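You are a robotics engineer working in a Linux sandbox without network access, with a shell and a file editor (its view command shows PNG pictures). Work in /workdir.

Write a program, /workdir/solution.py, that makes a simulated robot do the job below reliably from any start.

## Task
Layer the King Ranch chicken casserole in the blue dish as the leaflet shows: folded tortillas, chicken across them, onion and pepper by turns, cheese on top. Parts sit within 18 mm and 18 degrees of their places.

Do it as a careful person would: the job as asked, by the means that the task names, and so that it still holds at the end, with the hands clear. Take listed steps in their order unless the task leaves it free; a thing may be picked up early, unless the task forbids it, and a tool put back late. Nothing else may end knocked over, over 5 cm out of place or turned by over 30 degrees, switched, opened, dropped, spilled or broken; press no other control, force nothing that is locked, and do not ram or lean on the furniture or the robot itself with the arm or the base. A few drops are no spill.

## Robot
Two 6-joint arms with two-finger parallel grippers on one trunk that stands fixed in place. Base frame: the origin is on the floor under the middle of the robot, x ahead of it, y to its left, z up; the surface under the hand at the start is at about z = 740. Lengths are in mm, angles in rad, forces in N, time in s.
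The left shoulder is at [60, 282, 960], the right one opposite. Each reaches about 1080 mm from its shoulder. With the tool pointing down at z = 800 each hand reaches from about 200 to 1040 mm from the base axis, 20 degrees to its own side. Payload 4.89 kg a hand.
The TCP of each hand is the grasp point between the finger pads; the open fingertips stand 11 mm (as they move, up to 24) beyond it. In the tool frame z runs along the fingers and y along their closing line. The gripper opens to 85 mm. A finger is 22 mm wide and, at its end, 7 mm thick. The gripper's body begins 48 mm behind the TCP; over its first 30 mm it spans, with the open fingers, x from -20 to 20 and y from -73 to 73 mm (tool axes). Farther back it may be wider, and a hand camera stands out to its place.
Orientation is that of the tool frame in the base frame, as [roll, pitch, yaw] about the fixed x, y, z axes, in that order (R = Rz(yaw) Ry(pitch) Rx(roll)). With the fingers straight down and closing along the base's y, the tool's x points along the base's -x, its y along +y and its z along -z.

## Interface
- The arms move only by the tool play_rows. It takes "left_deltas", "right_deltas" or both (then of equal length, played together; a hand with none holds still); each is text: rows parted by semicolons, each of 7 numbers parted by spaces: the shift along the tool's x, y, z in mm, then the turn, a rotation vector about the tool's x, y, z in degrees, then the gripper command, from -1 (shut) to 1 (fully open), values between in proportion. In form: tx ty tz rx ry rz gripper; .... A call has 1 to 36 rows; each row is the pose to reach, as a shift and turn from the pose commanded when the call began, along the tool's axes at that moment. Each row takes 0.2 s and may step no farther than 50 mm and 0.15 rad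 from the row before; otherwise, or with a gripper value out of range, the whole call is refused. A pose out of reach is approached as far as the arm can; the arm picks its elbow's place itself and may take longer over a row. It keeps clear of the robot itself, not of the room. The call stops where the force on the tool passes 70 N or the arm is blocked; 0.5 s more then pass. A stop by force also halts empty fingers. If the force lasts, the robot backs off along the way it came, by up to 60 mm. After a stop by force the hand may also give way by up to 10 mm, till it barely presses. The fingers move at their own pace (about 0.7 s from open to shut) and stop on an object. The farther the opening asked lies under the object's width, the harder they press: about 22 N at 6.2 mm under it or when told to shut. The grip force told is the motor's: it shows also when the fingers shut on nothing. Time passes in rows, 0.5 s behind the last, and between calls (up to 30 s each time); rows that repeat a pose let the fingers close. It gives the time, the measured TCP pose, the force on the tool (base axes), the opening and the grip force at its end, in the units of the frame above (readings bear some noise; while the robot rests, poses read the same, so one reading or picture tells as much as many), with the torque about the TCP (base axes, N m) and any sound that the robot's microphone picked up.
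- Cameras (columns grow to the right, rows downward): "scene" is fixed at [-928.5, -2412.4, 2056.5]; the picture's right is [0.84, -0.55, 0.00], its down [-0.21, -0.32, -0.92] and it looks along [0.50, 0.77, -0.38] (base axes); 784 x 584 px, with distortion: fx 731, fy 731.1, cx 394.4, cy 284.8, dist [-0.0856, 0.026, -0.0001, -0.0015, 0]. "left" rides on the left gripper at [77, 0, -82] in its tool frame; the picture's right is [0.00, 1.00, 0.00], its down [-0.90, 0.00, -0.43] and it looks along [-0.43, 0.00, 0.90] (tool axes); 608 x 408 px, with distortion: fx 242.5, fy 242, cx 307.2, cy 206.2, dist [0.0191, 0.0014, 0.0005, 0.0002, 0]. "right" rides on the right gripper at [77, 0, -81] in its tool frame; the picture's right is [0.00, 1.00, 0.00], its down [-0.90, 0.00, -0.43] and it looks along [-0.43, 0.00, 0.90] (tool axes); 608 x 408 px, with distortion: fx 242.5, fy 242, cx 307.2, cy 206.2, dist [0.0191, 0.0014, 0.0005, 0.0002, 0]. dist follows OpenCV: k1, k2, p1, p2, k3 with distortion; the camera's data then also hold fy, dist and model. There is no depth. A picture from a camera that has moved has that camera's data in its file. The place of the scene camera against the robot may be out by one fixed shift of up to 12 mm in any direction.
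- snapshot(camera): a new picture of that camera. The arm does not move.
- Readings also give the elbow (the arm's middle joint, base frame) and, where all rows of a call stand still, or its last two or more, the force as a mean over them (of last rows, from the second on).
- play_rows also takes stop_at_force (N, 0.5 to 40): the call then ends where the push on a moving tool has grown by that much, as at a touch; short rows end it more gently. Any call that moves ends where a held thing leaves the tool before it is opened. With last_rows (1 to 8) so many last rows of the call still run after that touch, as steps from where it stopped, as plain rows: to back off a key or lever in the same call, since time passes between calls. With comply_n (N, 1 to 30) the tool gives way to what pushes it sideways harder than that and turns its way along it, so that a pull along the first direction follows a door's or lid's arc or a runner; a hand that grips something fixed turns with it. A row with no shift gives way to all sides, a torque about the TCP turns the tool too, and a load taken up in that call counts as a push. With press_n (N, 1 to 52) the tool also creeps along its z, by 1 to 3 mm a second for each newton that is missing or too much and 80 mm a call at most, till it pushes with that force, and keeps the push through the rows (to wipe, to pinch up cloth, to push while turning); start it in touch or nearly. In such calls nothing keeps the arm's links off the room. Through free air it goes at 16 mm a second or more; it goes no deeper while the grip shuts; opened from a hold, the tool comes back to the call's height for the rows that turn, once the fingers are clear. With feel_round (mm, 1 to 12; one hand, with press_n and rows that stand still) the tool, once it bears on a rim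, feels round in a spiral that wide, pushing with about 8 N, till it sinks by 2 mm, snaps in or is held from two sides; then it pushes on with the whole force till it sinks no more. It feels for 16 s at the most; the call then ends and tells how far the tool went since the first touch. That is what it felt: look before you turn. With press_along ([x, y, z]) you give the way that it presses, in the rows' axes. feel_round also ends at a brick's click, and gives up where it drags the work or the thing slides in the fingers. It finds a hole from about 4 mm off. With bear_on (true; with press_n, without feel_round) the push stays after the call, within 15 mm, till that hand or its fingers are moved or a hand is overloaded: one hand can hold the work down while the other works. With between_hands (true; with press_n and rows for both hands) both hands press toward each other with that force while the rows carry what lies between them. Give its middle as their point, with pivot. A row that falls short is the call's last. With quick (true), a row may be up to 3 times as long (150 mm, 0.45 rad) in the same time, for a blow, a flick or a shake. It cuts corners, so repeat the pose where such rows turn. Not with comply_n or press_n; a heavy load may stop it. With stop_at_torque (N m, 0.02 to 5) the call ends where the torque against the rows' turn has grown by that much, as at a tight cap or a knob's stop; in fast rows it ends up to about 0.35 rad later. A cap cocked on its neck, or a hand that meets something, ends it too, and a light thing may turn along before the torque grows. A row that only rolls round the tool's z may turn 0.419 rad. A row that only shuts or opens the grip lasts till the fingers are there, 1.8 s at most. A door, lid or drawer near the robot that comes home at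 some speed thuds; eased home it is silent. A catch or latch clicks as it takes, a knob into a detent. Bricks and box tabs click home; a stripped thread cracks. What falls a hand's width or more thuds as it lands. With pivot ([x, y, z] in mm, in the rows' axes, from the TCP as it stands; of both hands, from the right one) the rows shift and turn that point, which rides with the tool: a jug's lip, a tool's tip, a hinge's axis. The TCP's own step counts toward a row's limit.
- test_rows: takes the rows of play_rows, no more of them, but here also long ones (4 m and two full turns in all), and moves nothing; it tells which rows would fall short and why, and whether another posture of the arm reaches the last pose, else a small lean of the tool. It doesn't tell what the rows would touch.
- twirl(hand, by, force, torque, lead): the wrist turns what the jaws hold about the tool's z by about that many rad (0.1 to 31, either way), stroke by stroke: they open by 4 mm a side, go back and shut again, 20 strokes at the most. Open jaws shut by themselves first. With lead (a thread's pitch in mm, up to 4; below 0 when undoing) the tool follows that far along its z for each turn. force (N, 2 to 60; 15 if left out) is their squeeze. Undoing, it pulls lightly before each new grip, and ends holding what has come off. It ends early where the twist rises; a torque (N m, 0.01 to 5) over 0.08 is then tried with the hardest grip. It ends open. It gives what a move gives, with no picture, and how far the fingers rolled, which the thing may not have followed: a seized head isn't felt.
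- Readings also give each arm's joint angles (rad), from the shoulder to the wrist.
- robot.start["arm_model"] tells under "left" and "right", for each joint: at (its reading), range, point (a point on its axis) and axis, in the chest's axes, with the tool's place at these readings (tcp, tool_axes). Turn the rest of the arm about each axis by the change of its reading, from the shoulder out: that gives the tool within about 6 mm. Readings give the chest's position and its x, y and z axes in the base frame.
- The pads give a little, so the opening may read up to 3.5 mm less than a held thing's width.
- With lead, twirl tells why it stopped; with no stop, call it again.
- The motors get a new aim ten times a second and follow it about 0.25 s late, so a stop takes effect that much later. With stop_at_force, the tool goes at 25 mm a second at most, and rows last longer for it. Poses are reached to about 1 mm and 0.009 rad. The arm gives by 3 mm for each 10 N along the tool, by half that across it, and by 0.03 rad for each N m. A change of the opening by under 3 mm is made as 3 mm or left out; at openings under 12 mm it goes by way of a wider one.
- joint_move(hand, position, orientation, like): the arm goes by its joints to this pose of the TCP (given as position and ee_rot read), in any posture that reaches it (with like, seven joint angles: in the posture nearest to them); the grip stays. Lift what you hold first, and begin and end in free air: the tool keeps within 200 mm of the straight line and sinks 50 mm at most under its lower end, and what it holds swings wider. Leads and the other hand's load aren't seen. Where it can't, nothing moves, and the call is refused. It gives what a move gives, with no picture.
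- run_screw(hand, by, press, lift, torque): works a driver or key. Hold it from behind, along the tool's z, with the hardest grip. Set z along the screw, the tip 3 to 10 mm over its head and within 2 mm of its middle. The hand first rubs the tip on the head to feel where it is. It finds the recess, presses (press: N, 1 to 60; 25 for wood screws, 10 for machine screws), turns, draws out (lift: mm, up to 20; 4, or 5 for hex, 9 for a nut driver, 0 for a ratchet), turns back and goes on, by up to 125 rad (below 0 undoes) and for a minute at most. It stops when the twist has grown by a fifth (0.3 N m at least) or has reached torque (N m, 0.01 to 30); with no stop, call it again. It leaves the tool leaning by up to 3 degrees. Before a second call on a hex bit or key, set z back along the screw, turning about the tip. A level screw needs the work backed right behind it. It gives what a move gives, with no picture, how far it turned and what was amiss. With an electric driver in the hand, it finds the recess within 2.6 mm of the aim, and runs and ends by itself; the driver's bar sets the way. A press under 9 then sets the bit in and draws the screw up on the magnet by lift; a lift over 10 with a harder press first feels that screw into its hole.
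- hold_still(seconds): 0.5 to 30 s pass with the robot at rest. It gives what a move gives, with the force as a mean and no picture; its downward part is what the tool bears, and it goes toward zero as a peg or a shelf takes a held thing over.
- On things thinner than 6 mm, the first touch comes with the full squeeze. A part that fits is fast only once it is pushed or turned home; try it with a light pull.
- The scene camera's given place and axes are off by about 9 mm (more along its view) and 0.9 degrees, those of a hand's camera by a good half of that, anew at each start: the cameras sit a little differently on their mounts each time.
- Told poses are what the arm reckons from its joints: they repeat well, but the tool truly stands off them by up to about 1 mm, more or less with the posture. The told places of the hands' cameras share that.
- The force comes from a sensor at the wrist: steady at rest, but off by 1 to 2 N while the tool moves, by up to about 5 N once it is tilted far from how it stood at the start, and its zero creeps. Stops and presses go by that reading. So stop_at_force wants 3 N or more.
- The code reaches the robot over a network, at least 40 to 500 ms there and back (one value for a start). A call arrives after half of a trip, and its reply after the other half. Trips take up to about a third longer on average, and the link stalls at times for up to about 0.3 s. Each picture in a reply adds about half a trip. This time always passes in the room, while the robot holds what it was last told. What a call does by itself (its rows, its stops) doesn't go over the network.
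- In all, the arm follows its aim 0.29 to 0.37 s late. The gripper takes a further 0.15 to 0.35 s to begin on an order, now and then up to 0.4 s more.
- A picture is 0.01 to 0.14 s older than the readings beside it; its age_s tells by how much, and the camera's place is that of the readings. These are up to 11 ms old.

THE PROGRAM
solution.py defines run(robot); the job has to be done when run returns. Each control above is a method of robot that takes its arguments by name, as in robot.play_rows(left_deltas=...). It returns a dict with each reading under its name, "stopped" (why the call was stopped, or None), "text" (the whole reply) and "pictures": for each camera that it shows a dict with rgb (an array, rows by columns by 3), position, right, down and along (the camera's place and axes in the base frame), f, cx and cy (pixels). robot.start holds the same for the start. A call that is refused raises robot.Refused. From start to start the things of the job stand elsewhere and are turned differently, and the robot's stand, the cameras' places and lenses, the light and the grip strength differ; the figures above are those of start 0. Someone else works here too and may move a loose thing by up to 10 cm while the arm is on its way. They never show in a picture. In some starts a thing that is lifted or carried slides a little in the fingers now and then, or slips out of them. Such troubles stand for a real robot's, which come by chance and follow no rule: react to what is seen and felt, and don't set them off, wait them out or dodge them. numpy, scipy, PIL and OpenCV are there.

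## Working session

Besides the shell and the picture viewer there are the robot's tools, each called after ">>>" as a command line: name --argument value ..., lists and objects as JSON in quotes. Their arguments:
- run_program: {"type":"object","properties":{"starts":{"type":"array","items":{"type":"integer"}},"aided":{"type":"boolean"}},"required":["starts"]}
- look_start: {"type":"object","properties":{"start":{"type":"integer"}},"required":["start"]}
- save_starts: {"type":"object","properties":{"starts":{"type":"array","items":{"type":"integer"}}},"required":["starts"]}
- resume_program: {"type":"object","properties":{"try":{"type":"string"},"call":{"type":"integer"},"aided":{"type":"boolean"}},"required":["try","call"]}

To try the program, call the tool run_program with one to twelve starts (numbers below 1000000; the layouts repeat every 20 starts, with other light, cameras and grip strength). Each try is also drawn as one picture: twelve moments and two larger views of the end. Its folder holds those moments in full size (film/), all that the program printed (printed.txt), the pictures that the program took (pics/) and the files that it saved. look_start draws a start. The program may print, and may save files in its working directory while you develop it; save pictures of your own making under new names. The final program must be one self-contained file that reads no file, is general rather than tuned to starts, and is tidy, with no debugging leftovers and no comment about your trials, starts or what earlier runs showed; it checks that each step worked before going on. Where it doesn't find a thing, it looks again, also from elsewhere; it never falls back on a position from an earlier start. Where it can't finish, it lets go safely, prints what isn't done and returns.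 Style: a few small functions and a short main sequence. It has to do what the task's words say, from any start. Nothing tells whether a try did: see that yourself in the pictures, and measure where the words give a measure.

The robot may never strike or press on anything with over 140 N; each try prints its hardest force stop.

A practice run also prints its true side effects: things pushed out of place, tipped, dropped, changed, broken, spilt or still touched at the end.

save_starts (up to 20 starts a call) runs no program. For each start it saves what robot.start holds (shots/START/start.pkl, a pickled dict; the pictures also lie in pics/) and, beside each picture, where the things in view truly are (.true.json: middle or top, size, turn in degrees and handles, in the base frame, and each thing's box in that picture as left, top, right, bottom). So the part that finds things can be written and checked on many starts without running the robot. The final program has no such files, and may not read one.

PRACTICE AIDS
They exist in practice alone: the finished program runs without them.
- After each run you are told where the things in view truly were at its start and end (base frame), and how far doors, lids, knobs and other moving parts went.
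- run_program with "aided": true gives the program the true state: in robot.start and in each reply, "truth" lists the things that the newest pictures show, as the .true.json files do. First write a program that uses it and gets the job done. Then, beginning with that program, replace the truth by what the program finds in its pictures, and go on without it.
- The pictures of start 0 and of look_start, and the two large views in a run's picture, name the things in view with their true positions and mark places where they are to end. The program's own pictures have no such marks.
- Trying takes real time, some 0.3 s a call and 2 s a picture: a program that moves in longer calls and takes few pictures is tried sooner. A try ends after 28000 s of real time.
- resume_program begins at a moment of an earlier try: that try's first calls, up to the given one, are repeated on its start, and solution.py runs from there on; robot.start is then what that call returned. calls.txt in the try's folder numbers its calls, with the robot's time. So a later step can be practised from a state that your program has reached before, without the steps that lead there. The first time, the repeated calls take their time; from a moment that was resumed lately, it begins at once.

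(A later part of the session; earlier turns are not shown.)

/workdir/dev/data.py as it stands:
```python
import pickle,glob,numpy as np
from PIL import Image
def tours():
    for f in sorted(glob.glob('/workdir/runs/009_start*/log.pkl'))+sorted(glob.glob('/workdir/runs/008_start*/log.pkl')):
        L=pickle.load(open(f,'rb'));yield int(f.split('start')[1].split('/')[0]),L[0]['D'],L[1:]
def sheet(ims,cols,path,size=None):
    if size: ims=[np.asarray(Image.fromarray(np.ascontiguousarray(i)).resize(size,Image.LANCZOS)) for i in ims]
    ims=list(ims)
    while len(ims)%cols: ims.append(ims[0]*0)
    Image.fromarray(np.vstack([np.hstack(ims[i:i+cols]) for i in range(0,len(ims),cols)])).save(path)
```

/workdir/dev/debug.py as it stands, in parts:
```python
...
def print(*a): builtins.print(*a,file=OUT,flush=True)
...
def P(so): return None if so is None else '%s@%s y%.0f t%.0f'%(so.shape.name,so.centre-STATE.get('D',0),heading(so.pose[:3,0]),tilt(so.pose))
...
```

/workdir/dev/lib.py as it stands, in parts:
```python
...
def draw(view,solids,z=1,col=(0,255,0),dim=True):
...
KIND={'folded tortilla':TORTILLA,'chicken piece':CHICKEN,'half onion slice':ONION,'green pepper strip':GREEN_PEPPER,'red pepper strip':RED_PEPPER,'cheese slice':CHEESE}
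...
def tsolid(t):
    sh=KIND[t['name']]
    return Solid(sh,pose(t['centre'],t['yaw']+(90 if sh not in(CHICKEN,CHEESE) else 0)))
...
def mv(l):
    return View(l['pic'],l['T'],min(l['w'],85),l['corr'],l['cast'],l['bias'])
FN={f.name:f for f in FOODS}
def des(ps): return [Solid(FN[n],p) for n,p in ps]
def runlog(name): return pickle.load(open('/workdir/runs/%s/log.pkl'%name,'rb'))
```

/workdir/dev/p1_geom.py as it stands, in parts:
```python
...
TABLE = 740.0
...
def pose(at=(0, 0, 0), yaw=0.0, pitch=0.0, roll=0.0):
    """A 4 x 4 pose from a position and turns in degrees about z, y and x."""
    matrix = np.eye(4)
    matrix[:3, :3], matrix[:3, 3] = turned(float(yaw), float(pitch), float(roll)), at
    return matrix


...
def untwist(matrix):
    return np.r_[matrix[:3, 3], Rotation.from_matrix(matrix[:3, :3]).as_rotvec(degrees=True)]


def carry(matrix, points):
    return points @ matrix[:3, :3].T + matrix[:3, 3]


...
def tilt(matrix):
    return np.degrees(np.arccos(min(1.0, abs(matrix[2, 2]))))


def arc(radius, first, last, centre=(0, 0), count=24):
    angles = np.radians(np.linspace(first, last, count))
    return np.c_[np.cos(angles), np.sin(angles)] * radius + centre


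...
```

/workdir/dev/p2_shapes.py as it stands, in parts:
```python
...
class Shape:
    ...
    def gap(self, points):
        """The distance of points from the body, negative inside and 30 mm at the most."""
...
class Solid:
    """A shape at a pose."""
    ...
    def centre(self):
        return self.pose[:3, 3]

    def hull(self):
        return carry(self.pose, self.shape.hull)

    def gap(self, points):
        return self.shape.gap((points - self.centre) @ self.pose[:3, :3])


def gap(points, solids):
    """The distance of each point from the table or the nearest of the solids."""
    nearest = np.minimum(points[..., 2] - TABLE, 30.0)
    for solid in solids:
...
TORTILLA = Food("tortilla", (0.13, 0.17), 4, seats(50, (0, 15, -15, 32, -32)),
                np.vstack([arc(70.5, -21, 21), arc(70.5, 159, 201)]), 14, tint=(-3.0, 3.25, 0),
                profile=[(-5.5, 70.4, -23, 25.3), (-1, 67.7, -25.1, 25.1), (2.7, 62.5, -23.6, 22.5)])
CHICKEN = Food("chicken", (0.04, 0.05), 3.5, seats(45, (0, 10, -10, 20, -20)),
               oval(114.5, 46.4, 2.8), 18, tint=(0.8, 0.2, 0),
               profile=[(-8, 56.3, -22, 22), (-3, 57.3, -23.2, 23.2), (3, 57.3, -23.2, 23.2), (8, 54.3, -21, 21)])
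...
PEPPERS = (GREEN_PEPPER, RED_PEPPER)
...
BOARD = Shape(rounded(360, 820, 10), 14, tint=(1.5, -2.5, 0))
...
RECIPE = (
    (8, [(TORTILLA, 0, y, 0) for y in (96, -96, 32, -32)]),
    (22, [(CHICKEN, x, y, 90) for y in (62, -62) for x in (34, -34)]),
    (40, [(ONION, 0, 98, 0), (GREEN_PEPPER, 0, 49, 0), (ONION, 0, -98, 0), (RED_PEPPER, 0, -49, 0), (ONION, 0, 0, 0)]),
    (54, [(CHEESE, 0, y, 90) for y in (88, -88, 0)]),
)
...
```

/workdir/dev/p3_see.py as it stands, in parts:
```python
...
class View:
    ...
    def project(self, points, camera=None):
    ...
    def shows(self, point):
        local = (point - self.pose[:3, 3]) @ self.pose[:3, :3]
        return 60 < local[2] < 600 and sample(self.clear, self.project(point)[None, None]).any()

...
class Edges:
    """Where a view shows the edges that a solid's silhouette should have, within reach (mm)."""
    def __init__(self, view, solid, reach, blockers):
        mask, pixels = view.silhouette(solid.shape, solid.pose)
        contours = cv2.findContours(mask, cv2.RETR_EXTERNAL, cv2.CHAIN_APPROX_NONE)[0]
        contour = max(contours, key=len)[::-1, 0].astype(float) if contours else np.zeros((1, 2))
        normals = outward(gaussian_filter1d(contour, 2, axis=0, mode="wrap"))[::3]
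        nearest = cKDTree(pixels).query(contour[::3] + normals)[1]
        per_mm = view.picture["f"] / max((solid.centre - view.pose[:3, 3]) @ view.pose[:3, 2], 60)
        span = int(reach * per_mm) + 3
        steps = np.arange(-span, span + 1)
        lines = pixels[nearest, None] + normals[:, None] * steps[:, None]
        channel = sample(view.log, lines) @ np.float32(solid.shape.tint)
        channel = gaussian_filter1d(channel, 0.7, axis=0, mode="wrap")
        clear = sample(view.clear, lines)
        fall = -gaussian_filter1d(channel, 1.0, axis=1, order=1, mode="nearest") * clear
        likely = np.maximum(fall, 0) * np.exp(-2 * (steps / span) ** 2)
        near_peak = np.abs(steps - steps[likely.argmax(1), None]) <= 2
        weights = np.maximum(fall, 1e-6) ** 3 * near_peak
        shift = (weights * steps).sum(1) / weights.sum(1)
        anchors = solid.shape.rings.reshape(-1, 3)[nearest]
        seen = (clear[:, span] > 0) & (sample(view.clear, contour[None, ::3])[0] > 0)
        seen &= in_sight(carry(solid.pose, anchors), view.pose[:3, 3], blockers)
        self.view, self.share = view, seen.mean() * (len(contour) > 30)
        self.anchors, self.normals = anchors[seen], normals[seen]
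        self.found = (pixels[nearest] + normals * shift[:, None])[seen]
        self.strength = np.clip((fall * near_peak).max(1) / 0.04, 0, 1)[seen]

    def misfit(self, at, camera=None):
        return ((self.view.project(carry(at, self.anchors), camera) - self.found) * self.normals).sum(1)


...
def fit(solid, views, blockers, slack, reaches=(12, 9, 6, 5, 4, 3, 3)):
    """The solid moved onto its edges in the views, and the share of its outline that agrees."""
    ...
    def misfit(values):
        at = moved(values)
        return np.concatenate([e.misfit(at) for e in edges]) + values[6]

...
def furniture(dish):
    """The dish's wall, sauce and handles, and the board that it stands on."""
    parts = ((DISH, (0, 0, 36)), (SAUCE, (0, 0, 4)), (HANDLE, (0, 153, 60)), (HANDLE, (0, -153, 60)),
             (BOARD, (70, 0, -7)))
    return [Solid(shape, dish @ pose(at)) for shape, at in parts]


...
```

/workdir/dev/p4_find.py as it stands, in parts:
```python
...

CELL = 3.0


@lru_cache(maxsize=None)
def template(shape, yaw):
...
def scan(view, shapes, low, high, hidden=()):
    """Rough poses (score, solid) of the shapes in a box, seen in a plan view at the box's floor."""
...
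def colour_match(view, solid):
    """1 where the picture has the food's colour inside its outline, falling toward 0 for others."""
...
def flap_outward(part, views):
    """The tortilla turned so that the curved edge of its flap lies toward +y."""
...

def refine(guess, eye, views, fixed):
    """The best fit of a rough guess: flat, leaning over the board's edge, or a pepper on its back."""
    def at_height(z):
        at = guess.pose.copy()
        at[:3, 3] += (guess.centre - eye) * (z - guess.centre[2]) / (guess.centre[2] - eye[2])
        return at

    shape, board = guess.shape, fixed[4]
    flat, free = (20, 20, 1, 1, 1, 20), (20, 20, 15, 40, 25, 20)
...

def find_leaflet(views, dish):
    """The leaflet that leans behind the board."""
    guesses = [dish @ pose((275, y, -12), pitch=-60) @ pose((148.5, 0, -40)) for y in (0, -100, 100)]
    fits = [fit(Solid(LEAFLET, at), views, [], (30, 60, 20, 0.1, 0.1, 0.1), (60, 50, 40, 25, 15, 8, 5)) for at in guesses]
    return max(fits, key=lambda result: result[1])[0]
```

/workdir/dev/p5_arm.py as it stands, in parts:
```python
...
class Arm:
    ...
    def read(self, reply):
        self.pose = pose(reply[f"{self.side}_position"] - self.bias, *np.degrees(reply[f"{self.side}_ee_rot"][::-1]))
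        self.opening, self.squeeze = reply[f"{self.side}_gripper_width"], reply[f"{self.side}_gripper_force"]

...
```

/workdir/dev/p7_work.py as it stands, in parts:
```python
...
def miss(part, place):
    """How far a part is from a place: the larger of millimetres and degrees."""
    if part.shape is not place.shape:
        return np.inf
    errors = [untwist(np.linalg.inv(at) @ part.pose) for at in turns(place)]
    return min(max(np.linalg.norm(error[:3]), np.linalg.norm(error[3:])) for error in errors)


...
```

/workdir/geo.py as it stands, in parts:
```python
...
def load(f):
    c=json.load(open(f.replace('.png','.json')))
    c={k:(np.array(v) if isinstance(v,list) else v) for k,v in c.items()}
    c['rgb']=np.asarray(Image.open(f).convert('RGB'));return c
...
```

View /tmp/a.png

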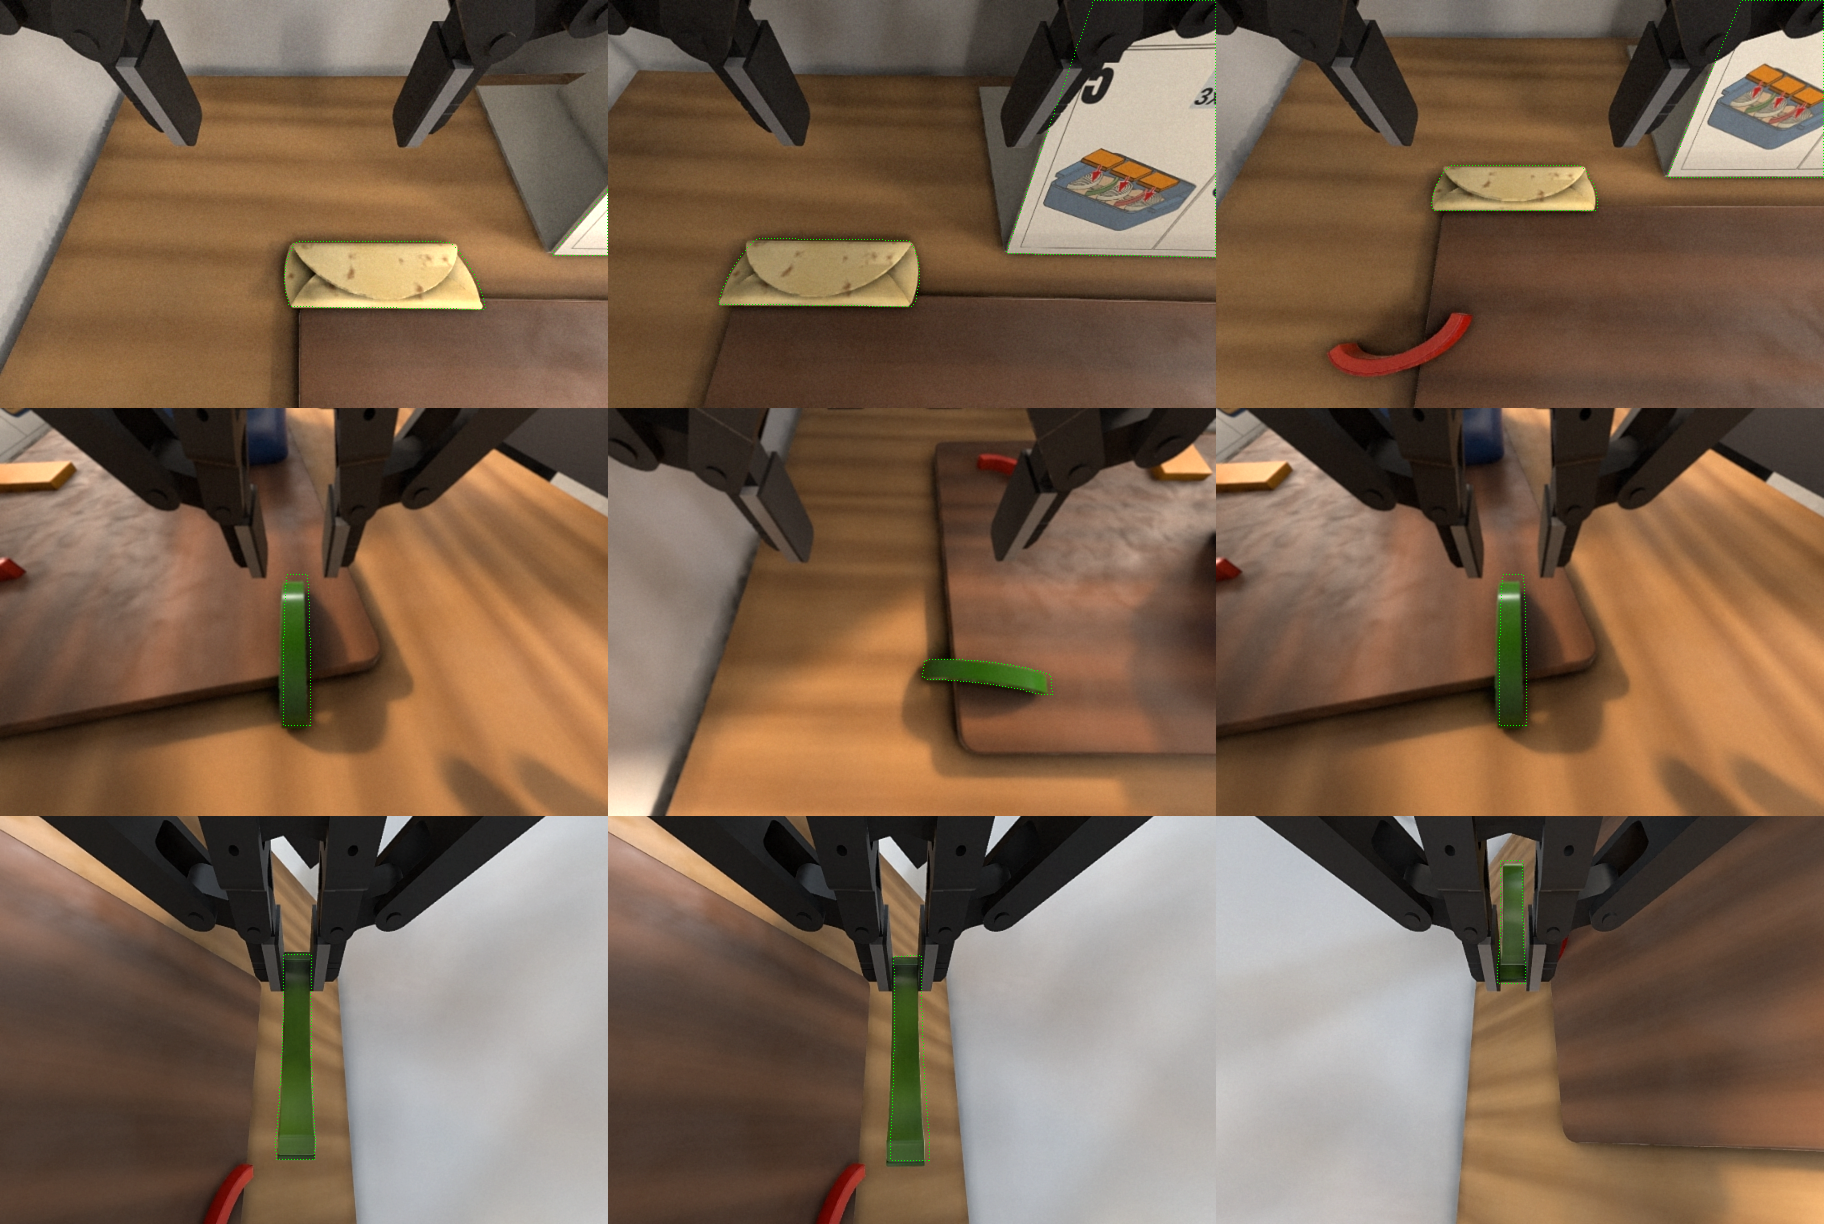

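```bash
cd /workdir/runs; for s in 4 5 13 11 1 8; do echo -n "$s: "; grep -h inhand 011_start$s/log.txt | sed 's/.*err //; s/tilt//; s/yaw//; s/  */ /g' | tr '\n' ';' | cut -c1-520; echo; done
cd /workdir/dev; python - <<'E'
s=open('p2_shapes.py').read()
s=s.replace("profile=[(-5.5, 70.4, -23, 25.3), (-1, 67.7, -25.1, 25.1), (2.7, 62.5, -23.6, 22.5)]","profile=[(-7, 70.4, -23, 25.3), (-2.5, 67.7, -25.1, 25.1), (1.2, 62.5, -23.6, 22.5)]")
s=s.replace('''        return self.shape.gap((points - self.centre) @ self.pose[:3, :3])
''','''        return self.shape.gap((points - self.centre) @ self.pose[:3, :3])

    def plan_gap(self, points):
        """The distance of points from the body as seen from above."""
        return self.gap(points * (1, 1, 0) + (0, 0, self.centre[2]))
''')
open('p2_shapes.py','w').write(s)
s=open('p4_find.py').read()
a=s.index('def refine(');b=s.index('def find_leaflet')
s=s[:a]+'''def postures(guess, eye, board):
    """The ways in which a guessed part may lie, the likeliest first: (pose, slack of the fit)."""
    def at_height(z):
        at = guess.pose.copy()
        at[:3, 3] += (guess.centre - eye) * (z - guess.centre[2]) / (guess.centre[2] - eye[2])
        return at

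    floor = guess.centre[2] - SCAN_HEIGHT if board.plan_gap(guess.centre) < 0 else TABLE
    lying = at_height(floor + guess.shape.height / 2)
    yield from ((lying, FLAT), (lying, FREE))
    edge = board.plan_gap(guess.centre + np.insert(arc(10, 0, 345), 2, 0, 1))
    if abs(edge.mean()) < 29:
        downhill, leaning = pose(yaw=15 * edge.argmax()), at_height(TABLE + 17)
        leaning[:3, :3] = (downhill @ pose(pitch=22) @ downhill.T @ leaning)[:3, :3]
        yield leaning, FREE
    if guess.shape in PEPPERS:
        yield from ((at_height(floor + 12) @ pose(roll=roll), (20, 20, 20, 10, 20, 25)) for roll in (90, -90))
    for pitch, roll in ((24, 0), (-24, 0), (0, 28), (0, -28)):
        yield at_height(floor + 18) @ pose(pitch=pitch, roll=roll), FREE


def refine(shape, starts, views, fixed):
    """How sure the best fit from these starts is, and the part as fitted."""
    board, fits = fixed[4], []
    for at, slack in starts:
        part, sure = fit(Solid(shape, at), views, fixed[:1], slack)
        if 0.5 < sure and tilt(part.pose) > 12:
            part, sure = fit(part, views, fixed[:1], slack, (5, 5, 4, 3))
        sunk = max(-board.gap(part.hull()).min(), TABLE - part.hull()[:, 2].min(), 2) - 2
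        part.pose[2, 3] += sunk
        fits.append((sure + 0.03 * (slack is FLAT) - 0.02 * sunk, part))
        sure, part = max(fits, key=lambda entry: entry[0])
        if sure > (0.99, 0.95, 0.85)[min(len(fits), 3) - 1] + 0.1 * (shape in PEPPERS and len(fits) in (3, 4)):
            break
        if sure < 0.25 and shape not in PEPPERS:
            break
    if tilt(part.pose) > 55 and (part.centre - board.centre) / BOARD.extent ** 2 @ part.pose[:3, 2] < 0:
        part.pose = part.pose @ pose(pitch=180)
    return sure * max(colour_match(view, part) for view in views), part


def overlap(one, other):
    """Whether two solids take up much the same room."""
    outlines = [cv2.convexHull(np.float32(part.hull()[:, :2])) for part in (one, other)]
    return cv2.intersectConvexConvex(*outlines)[0] > 0.55 * min(map(cv2.contourArea, outlines))


def find(views, boxes, known, fixed):
    """The parts that the views show in the boxes or near their known places, the surest first."""
    fitted, tried = [], []
    for old in known:
        seeing = [view for view in views if view.shows(old.centre)]
        if seeing:
            fitted.append(refine(old.shape, ((old.pose, FLAT), (old.pose, FREE)), seeing, fixed))
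    guesses = [(score * colour_match(view, guess) ** 0.5, guess, view)
               for view, box in product(views, boxes) for score, guess in scan(view, *box)]
    for score, guess, view in sorted(guesses, key=lambda entry: -entry[0]):
        repeat = sum(guess.shape is old.shape and np.linalg.norm(guess.centre - old.centre) < 15 for old in tried)
        if score < 0.55 or repeat > 1 or any(sure > 0.85 and overlap(guess, part) for sure, part in fitted):
            continue
        tried.append(guess)
        seeing = [v for v in views if v is view or v.shows(guess.centre)]
        fitted.append(refine(guess.shape, postures(guess, view.pose[:3, 3], fixed[4]), seeing, fixed))
    parts = []
    for sure, part in sorted(fitted, key=lambda entry: -entry[0]):
        if sure > 0.72 and not any(overlap(part, other) for other in parts):
            parts.append(flap_outward(part, views) if part.shape is TORTILLA else part)
            parts[-1].sure = sure
    return parts


'''+s[b:]
s=s.replace("CELL = 3.0\n","CELL = 3.0\nSCAN_HEIGHT = 9\nFLAT, FREE = (20, 20, 1, 1, 1, 20), (20, 20, 15, 40, 25, 20)\n")
open('p4_find.py','w').write(s)
E
cat > /tmp/e.py <<'E'
import sys;sys.path.insert(0,'/workdir/dev')
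from lib import *
import time,collections
from multiprocessing import Pool
if len(sys.argv)>1: CHICKEN.tint=eval(sys.argv[1])
only=sys.argv[2] if len(sys.argv)>2 else None
def job(name):
    L=runlog(name);I=[l for l in L if l['tag']=='inspect'];out=[]
    for a,b in zip(I[::2],I[1::2]):
        D=a['dish'];F=furniture(D);h,layer=RECIPE[{0:0,4:1,8:2,13:3}[len(a['done'])]]
        shapes=list({p[0] for p in layer})
        if only and shapes[0].name!=only: continue
        t0=time.process_time()
        c=D[:3,3];found=find([mv(a),mv(b)],[(shapes,c+(-110,-160,h+9),c+(110,160,0))],[],F)
        dt=time.process_time()-t0
        T=[t for t in a['truth'] if KIND.get(t['name']) in shapes and np.all(np.abs(t['centre']-c)[:2]<(90,140))]
        used=set()
        for t in T:
            so=tsolid(t);m=[(miss(p,so),i) for i,p in enumerate(found)]
            if m and min(m)[0]<8: i=min(m)[1];used.add(i);out.append((so.shape.name,min(m)[0],found[i].sure,dt,found[i].centre[2]-so.centre[2]))
            else: print(name,a['n'],'MISS',t['name'],m and min(m))
        for i,p in enumerate(found):
            if i not in used and np.all(np.abs(p.centre-c)[:2]<(90,140)): print(name,a['n'],'EXTRA',p.shape.name,p.centre-c,p.sure)
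    return out
names=[os.path.basename(d) for d in sorted(glob.glob('/workdir/runs/01[01]_start*'))]
with Pool(os.cpu_count()) as P: R=sum(P.map(job,names),[])
for k in FN:
    r=np.array([x[1:] for x in R if x[0]==k])
    if len(r): print(k,len(r),'miss mean %.1f max %.1f sure min %.2f p10 %.2f cpu %.1f dz %.1f'%(r[:,0].mean(),r[:,0].max(),r[:,1].min(),np.percentile(r[:,1],10),r[:,2].mean(),r[:,3].mean()))
E
nproc; export OMP_NUM_THREADS=1; time python /tmp/e.py "(2.4,-1.5,0)" 2>&1 | tail -30
```

```text
4: [ 0.8 -0.2 -1.1] -0 21 20 ;[ 0.9 -0.9 0.1] -0 19 20 ;[ 1.1 -0. -0.2] -0 6 0 ;[-2.4 0.8 2.4] 0 1 0 ;[ 0.4 -0.5 -0.1] 1 5 5 ;[0.7 0.2 0.4] -0 5 5 ;[ 0.7 -0. -0. ] -0 5 5 ;[ 1.3 0.1 -0.2] 0 5 5 ;[ 0.6 -0.7 -0.8] -0 0 0 ;[ 0.2 -1.7 -0.8] 0 0 0 ;[ 0.4 -0.8 -0.6] 0 0 0 ;[0.9 0.5 1.9] 5 6 5 ;[-0.6 -1.1 1.8] -0 3 0 ;[ 0. -0.2 0. ] -0 1 0 ;[ 0.4 1.6 -0.8] 0 1 0 ;[0.7 1.6 0. ] -0 0 0 ;

5: [-1.6 -0.6 -2.3] -0 15 15 ;[-2.2 -1.5 -1.2] 0 15 15 ;[-1.8 -0.2 -1.7] -0 5 0 ;[-0.4 -0.8 0.7] 0 6 0 ;[ 1.7 -0.4 -0.9] 0 5 5 ;[ 1.1 -0.4 -0.8] -1 0 0 ;[ 1.6 -0.2 -1. ] -0 5 5 ;[ 1. 0. -0.7] -0 5 5 ;[ 0.5 0.4 -0.5] -0 0 0 ;

13: [ 0. 0.2 -0.2] -0 15 15 ;[ 0.1 -0.7 0.1] -0 20 20 ;[-0.8 -0.2 -0.7] -0 16 5 ;[ 0.1 -0.5 -0.8] 0 5 0 ;[1.6 0.5 0.6] 0 5 5 ;[0.5 1. 0.2] -0 5 5 ;[0.8 0.7 0.5] 0 5 5 ;[-0.6 0.8 0.1] 1 5 5 ;[-0.3 -1.1 -0.8] 0 0 0 ;[-0.6 -1.3 -1.6] 0 41 40 ;[ 1.5 0.5 -1.6] -2 139 40 ;[-0.1 0. -1.5] 1 140 40 ;[ 1.3 -0.1 -1.5] -1 40 40 ;[ 0.1 0.5 -0.6] 0 40 40 ;[ 0.5 0.6 -1.6] 0 40 40 ;[ 0.5 0.5 -1.5] 0 40 40 ;[-0.1 -0.1 -1.3] 1 40 40 ;[-0. -0.8 -0.6] -0 0 0 ;[ 0.1 -0.6 -1.3] 0 1 0 ;[-0. -1.4 -0.8] -1 10 10 ;[-0.7 -0.8 -1.8] 0 10 5 ;[ 1.1

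11: [ 0. 0.9 -0.9] 0 20 20 ;[-0.9 2.1 -2. ] -1 15 15 ;[-0.9 1.2 -1.2] -0 10 10 ;[-0.7 2.1 -0.7] 0 6 0 ;[-0. -0.3 -0.9] 0 5 5 ;[ 0.7 0.5 -0.5] -0 5 5 ;[ 0. -0.4 -0.8] 0 5 5 ;[-0.2 0.4 -0.3] -0 10 0 ;[-0.3 0. -1.3] 0 0 0 ;[-2.8 0.3 -1. ] 1 0 0 ;[ 0.5 -0.1 -2.2] -0 0 0 ;[-2.4 2.1 -3. ] -4 5 5 SLID;[ 1.2 0.8 -2.5] 0 10 10 ;[-0. -0.6 -1.1] 0 0 0 ;[-0.2 -0.4 -0.2] 0 0 0 ;[-1.2 -1.2 -1.2] 0 0 0 ;

1: [-0.2 0.7 -1.1] -0 20 20 ;[-0.1 1.4 -1.7] -0 15 15 ;[-0.1 -0.2 -1.7] -0 5 5 ;[ 0.6 1.7 -2.3] -0 6 0 ;[ 0.3 0.3 -0. ] 0 0 0 ;[ 0.4 -0.2 -0.1] 0 5 5 ;[-0.1 -0.2 -0.4] 0 5 5 ;[-0.2 -0.1 -0.5] -0 10 0 ;[ 0.6 0.7 -0.8] 0 0 0 ;[ 1.7 -0.6 -1.4] -0 1 0 ;[-0.8 -0.9 -0.1] -0 0 0 ;[ 1.2 0.2 -0.6] 0 41 40 ;[-1. 0.4 -1.1] -0 10 10 ;[ 0.7 0.3 -0.7] 0 2 5 ;[ 0.7 -0.6 -0.3] 0 0 0 ;[ 0.5 -0.5 -0.5] -0 0 0 ;[-0.2 -1.9 -0.7] 0 0 0 ;

8: [-1. 1.5 -1.2] 0 15 15 ;[-0.9 2.7 -1.8] -0 15 15 ;[-1.2 1.8 -1.5] 0 10 10 ;[ 0.3 -2.2 -2. ] 0 1 0 ;[-1.8 0.1 -0.5] 0 5 5 ;[-0.7 -0.1 -0.4] -0 5 5 ;[-0.6 0.9 -0.4] -0 5 5 ;[ 1.5 1.1 -0.5] -0 5 5 ;[ 1.2 0.3 -0.8] -1 1 0 ;[-0.8 1. 0.8] 0 1 0 ;[-1.8 0. -1.6] -0 0 0 ;[-0.7 0.9 -1.3] 0 10 10 ;[ 0.6 -0.3 -2.1] 0 11 0 ;[-0.7 -0.8 -1.6] 0 0 0 ;[-0.7 -2.1 -1.5] -0 0 0 ;[-2. 1.5 -1.7] 0 0 0 ;

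2
011_start11 89 MISS folded tortilla (np.float64(8.805294555717895), 2)
011_start11 89 EXTRA tortilla [-0.2 94.2 13.2] 0.8758957722768917
011_start11 109 MISS folded tortilla (np.float64(8.824727629762473), 3)
011_start11 109 EXTRA tortilla [ 0.  94.5 12. ] 0.879761251119476
011_start14 274 MISS half onion slice (np.float64(10.328927024087799), 3)
011_start14 274 EXTRA onion [  0.8 -91.5  44.4] 0.7746402366686613
011_start16 150 MISS chicken piece (np.float64(21.89355668016039), 1)
011_start16 150 EXTRA chicken [35.2 61.2 30.9] 0.9106257225406629
011_start16 170 MISS chicken piece (np.float64(22.128556813908745), 2)
011_start16 170 EXTRA chicken [35.4 60.7 30.7] 0.9148129275227124
011_start16 190 MISS chicken piece (np.float64(21.563392865735352), 1)
011_start16 190 EXTRA chicken [35.6 61.  30.3] 0.9162322268955377
011_start5 172 MISS chicken piece (np.float64(24.25303881622459), 0)
011_start5 172 EXTRA chicken [36.1 61.  31.1] 0.9524403277145552
011_start5 206 MISS chicken piece (np.float64(23.22251490851432), 0)
011_start5 206 EXTRA chicken [36.4 60.9 30.4] 0.9554415960794828
011_start5 226 MISS chicken piece (np.float64(23.897599721268), 1)
011_start5 226 EXTRA chicken [35.9 60.8 31.3] 0.9623844346931606
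011_start8 273 MISS half onion slice (np.float64(10.516319119790912), 2)
011_start8 273 EXTRA onion [  1.4 -90.7  45.1] 0.8163063289781166
011_start8 294 MISS half onion slice (np.float64(9.470975839290638), 3)
011_start8 294 EXTRA onion [  1.2 -91.   45. ] 0.8029852326404417
011_start8 355 MISS cheese slice (np.float64(8.154992021272207), 1)
011_start8 355 EXTRA cheese [ 1.1  1.3 54.3] 0.9158081601822852
tortilla 142 miss mean 1.6 max 6.9 sure min 0.84 p10 0.88 cpu 0.5 dz -0.2
chicken 121 miss mean 1.1 max 5.6 sure min 0.87 p10 0.90 cpu 2.4 dz -0.1
onion 102 miss mean 3.5 max 7.2 sure min 0.75 p10 0.79 cpu 1.6 dz -1.9
green pepper 52 miss mean 2.8 max 4.9 sure min 0.86 p10 0.87 cpu 1.5 dz -2.4
red pepper 26 miss mean 2.6 max 4.8 sure min 0.84 p10 0.86 cpu 2.0 dz -1.9
cheese 72 miss mean 3.0 max 7.6 sure min 0.78 p10 0.86 cpu 0.5 dz -1.6
real	2m36.316s
user	4m38.824s
sys	0m3.350s
```

```bash
cd /workdir/dev; python - <<'E'
s=open('p2_shapes.py').read()
s=s.replace("18, tint=(0.8, 0.2, 0)","18, tint=(2.4, -1.5, 0)")
open('p2_shapes.py','w').write(s)
s=open('p4_find.py').read()
s=s.replace("sunk = max(-board.gap(part.hull()).min(), TABLE - part.hull()[:, 2].min(), 2) - 2","sunk = max(-gap(part.hull(), fixed).min() - 2, 0)")
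s=s.replace("fits.append((sure + 0.03 * (slack is FLAT) - 0.02 * sunk, part))","fits.append((sure + 0.03 * (slack is FLAT) - 0.02 * sunk - 0.001 * min(tilt(part.pose), 20), part))")
s=s.replace('''            fitted.append(refine(old.shape, ((old.pose, FLAT), (old.pose, FREE)), seeing, fixed))
''','''            sure, part = refine(old.shape, ((old.pose, FLAT), (old.pose, FREE)), seeing, fixed)
            fitted.append((sure + 0.08 * (fixed[1].plan_gap(part.centre) < 0), part))
''')
s=s.replace('''def find_leaflet''','''def find_load(view, tool, load):
    """The held part in the tool's frame, moved to where the view shows it if it has slid between the pads."""
    across, fits = np.abs(load.pose[1, :3]), []
    for shift in (0, 20, -20, 40, -40):
        start = Solid(load.shape, tool @ pose((shift, 0, 0)) @ load.pose)
        part, sure = fit(start, [view], [], np.r_[12 - 11 * across, 1 + 14 * across])
        slide = untwist(np.linalg.inv(tool @ load.pose) @ part.pose)
        fits.append((sure - 0.001 * abs(shift), np.abs(slide).max(), part))
    sure, slide, part = max(fits, key=lambda entry: entry[0])
    return Solid(load.shape, np.linalg.inv(tool) @ part.pose) if sure > 0.7 and slide > 4.5 else load


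def find_leaflet''')
open('p4_find.py','w').write(s)
E
cat > /tmp/f.py <<'E'
import sys;sys.path.insert(0,'/workdir/dev')
from lib import *
from multiprocessing import Pool
def job(name):
    rng=np.random.default_rng(1);out=[]
    for l in runlog(name):
        if l['tag']!='put' or not l['load']: continue
        v=mv(l);load=des([l['load']])[0]
        for k,(dx,dz,p) in enumerate([(0,0,0),(rng.uniform(-12,12),rng.uniform(-4,4),rng.uniform(-8,8)),(rng.choice([-1,1])*rng.uniform(20,45),0,0)]):
            wrong=Solid(load.shape,pose((dx,0,dz),pitch=p)@load.pose);got=find_load(v,l['T'],wrong)
            e=untwist(np.linalg.inv(load.pose)@got.pose)
            out.append((load.shape.name,k,got is not wrong,np.linalg.norm(e[:3]),np.linalg.norm(e[3:])))
    return out
names=[os.path.basename(d) for d in sorted(glob.glob('/workdir/runs/01[01]_start*'))]
with Pool(2) as P: R=sum(P.map(job,names),[])
for n in FN:
    for k in range(3):
        r=np.array([x[2:] for x in R if x[:2]==(n,k)],float);u=r[r[:,0]>0]
        print(n,k,len(r),'updated',len(u),'err mm/deg of updated: mean',len(u) and u[:,1:].mean(0),'max',len(u) and u[:,1:].max(0))
E
export OMP_NUM_THREADS=1; time python /tmp/f.py
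sed -i 's/D=a\[.dish.\];F=furniture(D);/D=a["dish"];F=furniture(D)+[Solid(LEAFLET,a["leaflet"])]+des(a["done"]);/' /tmp/e.py; python /tmp/e.py | tail
```

```text
tortilla 0 59 updated 0 err mm/deg of updated: mean 0 max 0
tortilla 1 59 updated 0 err mm/deg of updated: mean 0 max 0
tortilla 2 59 updated 0 err mm/deg of updated: mean 0 max 0
chicken 0 56 updated 25 err mm/deg of updated: mean [5.9 5.5] max [7.9 9.8]
chicken 1 56 updated 43 err mm/deg of updated: mean [4.7 4.3] max [ 7.9 13.3]
chicken 2 56 updated 43 err mm/deg of updated: mean [4.9 4.2] max [7.8 9.7]
onion 0 40 updated 8 err mm/deg of updated: mean [2.6 4.8] max [9.8 6. ]
onion 1 40 updated 20 err mm/deg of updated: mean [3.2 3.3] max [9.5 6.9]
onion 2 40 updated 17 err mm/deg of updated: mean [2.  3.5] max [9.6 6. ]
green pepper 0 21 updated 0 err mm/deg of updated: mean 0 max 0
green pepper 1 21 updated 3 err mm/deg of updated: mean [3.5 4.2] max [3.8 6.8]
green pepper 2 21 updated 3 err mm/deg of updated: mean [4.1 3.7] max [4.6 4.4]
red pepper 0 14 updated 3 err mm/deg of updated: mean [12.   9.2] max [23.1 11.5]
red pepper 1 14 updated 2 err mm/deg of updated: mean [14.7  8.9] max [21.8 12.6]
red pepper 2 14 updated 3 err mm/deg of updated: mean [13.   8.6] max [22.9 12. ]
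cheese 0 39 updated 6 err mm/deg of updated: mean [5.2 0.7] max [6.3 2.8]
cheese 1 39 updated 33 err mm/deg of updated: mean [4.  0.6] max [6.3 2.8]
cheese 2 39 updated 39 err mm/deg of updated: mean [4.2 0.7] max [8.7 4.3]
011_start8 273 MISS half onion slice (np.float64(10.516319119790912), 3)
011_start8 273 EXTRA onion [  1.4 -90.7  47.8] 0.7509958469953222
011_start8 294 MISS half onion slice (np.float64(9.470975839290638), 4)
011_start8 294 EXTRA onion [  1.2 -91.   47.7] 0.7402768300843643
tortilla 143 miss mean 1.2 max 5.0 sure min 0.82 p10 0.88 cpu 0.6 dz -0.2
chicken 135 miss mean 1.1 max 2.5 sure min 0.87 p10 0.90 cpu 2.6 dz -0.1
onion 112 miss mean 1.7 max 6.2 sure min 0.73 p10 0.76 cpu 1.7 dz -0.5
green pepper 52 miss mean 1.5 max 3.4 sure min 0.81 p10 0.86 cpu 1.7 dz -1.0
red pepper 26 miss mean 1.5 max 4.3 sure min 0.84 p10 0.85 cpu 2.2 dz -0.6
cheese 78 miss mean 2.1 max 5.9 sure min 0.78 p10 0.83 cpu 0.5 dz -0.3
real	0m37.230s
user	1m11.826s
sys	0m1.127s
```

```bash
cd /workdir/dev; python - <<'E'
s=open('p3_see.py').read()
s=s.replace("        self.view, self.share = view, seen.mean() * (len(contour) > 30)\n","        self.view, self.share, self.grain = view, seen.mean() * (len(contour) > 30), max(1, per_mm / 1.3)\n")
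s=s.replace("        return ((self.view.project(carry(at, self.anchors), camera) - self.found) * self.normals).sum(1)\n","        return ((self.view.project(carry(at, self.anchors), camera) - self.found) * self.normals).sum(1) / self.grain\n")
open('p3_see.py','w').write(s)
s=open('p4_find.py').read()
a=s.index('def find_load');b=s.index('def find_leaflet')
s=s[:a]+'''def find_load(view, tool, load):
    """The held part in the tool's frame, moved to where the view shows it if it has slid along the pads."""
    def slid(shift):
        return Solid(load.shape, pose((shift, 0, 0)) @ load.pose)

    def agreement(shift):
        part, sure = fit(Solid(load.shape, tool @ slid(shift).pose), [view], [], (0.7,) * 6, (4, 3))
        return sure * colour_match(view, part)

    shifts = np.arange(-45, 46, 3)
    scores = np.array([agreement(shift) for shift in shifts])
    clearly = scores.max() > max(0.55, scores[np.abs(shifts) <= 3].max() + 0.08)
    return slid(shifts[scores.argmax()]) if clearly else load


'''+s[b:]
open('p4_find.py','w').write(s)
E
sed -i 's/(rng.uniform(-12,12),rng.uniform(-4,4),rng.uniform(-8,8))/(rng.choice([-1,1])*rng.uniform(7,14),rng.uniform(-2,2),rng.uniform(-3,3))/' /tmp/f.py
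export OMP_NUM_THREADS=1; time python /tmp/f.py
```

```text
tortilla 0 59 updated 0 err mm/deg of updated: mean 0 max 0
tortilla 1 59 updated 13 err mm/deg of updated: mean [1.9 1.7] max [6.5 2.7]
tortilla 2 59 updated 22 err mm/deg of updated: mean [1. 0.] max [6.4 0. ]
chicken 0 56 updated 0 err mm/deg of updated: mean 0 max 0
chicken 1 56 updated 45 err mm/deg of updated: mean [1.8 1.7] max [9.7 2.9]
chicken 2 56 updated 54 err mm/deg of updated: mean [1.8 0. ] max [5. 0.]
onion 0 40 updated 1 err mm/deg of updated: mean [12.  0.] max [12.  0.]
onion 1 40 updated 32 err mm/deg of updated: mean [2.1 1.6] max [10.5  3. ]
onion 2 40 updated 34 err mm/deg of updated: mean [1.3 0. ] max [2.2 0. ]
green pepper 0 21 updated 0 err mm/deg of updated: mean 0 max 0
green pepper 1 21 updated 6 err mm/deg of updated: mean [2.2 1.9] max [4.1 2.1]
green pepper 2 21 updated 5 err mm/deg of updated: mean [1.9 0. ] max [4.5 0. ]
red pepper 0 14 updated 0 err mm/deg of updated: mean 0 max 0
red pepper 1 14 updated 5 err mm/deg of updated: mean [2.7 2.3] max [5.9 2.3]
red pepper 2 14 updated 3 err mm/deg of updated: mean [2.6 0. ] max [4.8 0. ]
cheese 0 39 updated 0 err mm/deg of updated: mean 0 max 0
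cheese 1 39 updated 39 err mm/deg of updated: mean [1.7 1.4] max [3.2 3. ]
cheese 2 39 updated 39 err mm/deg of updated: mean [1.6 0. ] max [6.1 0. ]
real	1m38.521s
user	3m3.101s
sys	0m1.563s
```

```bash
cd /workdir/dev; python - <<'E'
s=open('p4_find.py').read()
a=s.index('    def agreement(shift):');b=s.index('def find_leaflet')
s=s[:a]+'''    def agreement(shift):
        part = Solid(load.shape, tool @ slid(shift).pose)
        edges = Edges(view, part, 3, [])
        ends = edges.normals[:, 1] ** 2
        agreeing = edges.strength / (1 + (edges.misfit(part.pose) / 1.8) ** 4)
        return ends @ agreeing / (ends.sum() + 3) * colour_match(view, part)

    shifts = np.arange(-46, 47, 2)
    scores = np.array([agreement(shift) for shift in shifts])
    clearly = scores.max() > max(0.55, scores[np.abs(shifts) <= 4].max() + 0.2)
    return slid(shifts[scores.argmax()]) if clearly else load


'''+s[b:]
open('p4_find.py','w').write(s)
E
export OMP_NUM_THREADS=1; time python /tmp/f.py
```

```text
tortilla 0 59 updated 0 err mm/deg of updated: mean 0 max 0
tortilla 1 59 updated 26 err mm/deg of updated: mean [1.9 1.9] max [11.5  2.7]
tortilla 2 59 updated 28 err mm/deg of updated: mean [1. 0.] max [7.4 0. ]
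chicken 0 56 updated 0 err mm/deg of updated: mean 0 max 0
chicken 1 56 updated 35 err mm/deg of updated: mean [3. 2.] max [8.7 2.9]
chicken 2 56 updated 42 err mm/deg of updated: mean [1.7 0. ] max [4. 0.]
onion 0 40 updated 1 err mm/deg of updated: mean [12.  0.] max [12.  0.]
onion 1 40 updated 14 err mm/deg of updated: mean [5.5 1.4] max [21.1  1.8]
onion 2 40 updated 18 err mm/deg of updated: mean [2.8 0. ] max [12.9  0. ]
green pepper 0 21 updated 0 err mm/deg of updated: mean 0 max 0
green pepper 1 21 updated 4 err mm/deg of updated: mean [1.9 1.9] max [2.4 2.1]
green pepper 2 21 updated 2 err mm/deg of updated: mean [0.8 0. ] max [1.1 0. ]
red pepper 0 14 updated 0 err mm/deg of updated: mean 0 max 0
red pepper 1 14 updated 2 err mm/deg of updated: mean [2.  2.3] max [3.9 2.3]
red pepper 2 14 updated 3 err mm/deg of updated: mean [1.4 0. ] max [3.8 0. ]
cheese 0 39 updated 0 err mm/deg of updated: mean 0 max 0
cheese 1 39 updated 30 err mm/deg of updated: mean [2.2 1.6] max [18.3  3. ]
cheese 2 39 updated 35 err mm/deg of updated: mean [3.7 0. ] max [76.8  0. ]
real	1m20.763s
user	2m37.249s
sys	0m0.985s
```

```bash
cd /workdir/dev; cat > /tmp/d.py <<'E'
import sys;sys.path.insert(0,'/workdir/dev')
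from lib import *
ims=[]
for name,k in (('011_start1',0),('011_start4',2),('011_start8',3),('011_start10',1),('011_start12',2),('011_start16',3)):
    l=[l for l in runlog(name) if l['tag']=='put'][k];v=mv(l);s=Solid(FN[l['load'][0]],l['T']@l['load'][1])
    e=Edges(v,s,3,[]);im=draw(v,[],2,dim=False)[::-1,::-1].copy()
    for p,q,st in zip(v.project(carry(s.pose,e.anchors)),e.found,e.strength):
        cv2.circle(im,tuple(int(x) for x in p*2+1),1,(0,255,255),-1);cv2.circle(im,tuple(int(x) for x in q*2+1),2,(255,0,0) if st>.5 else (0,0,255),-1)
    ims.append(im[150:760,440:790][::-1,::-1])
sheet(ims,6,'/tmp/a.png')
E
python /tmp/d.py
```

```text
(no output)
```

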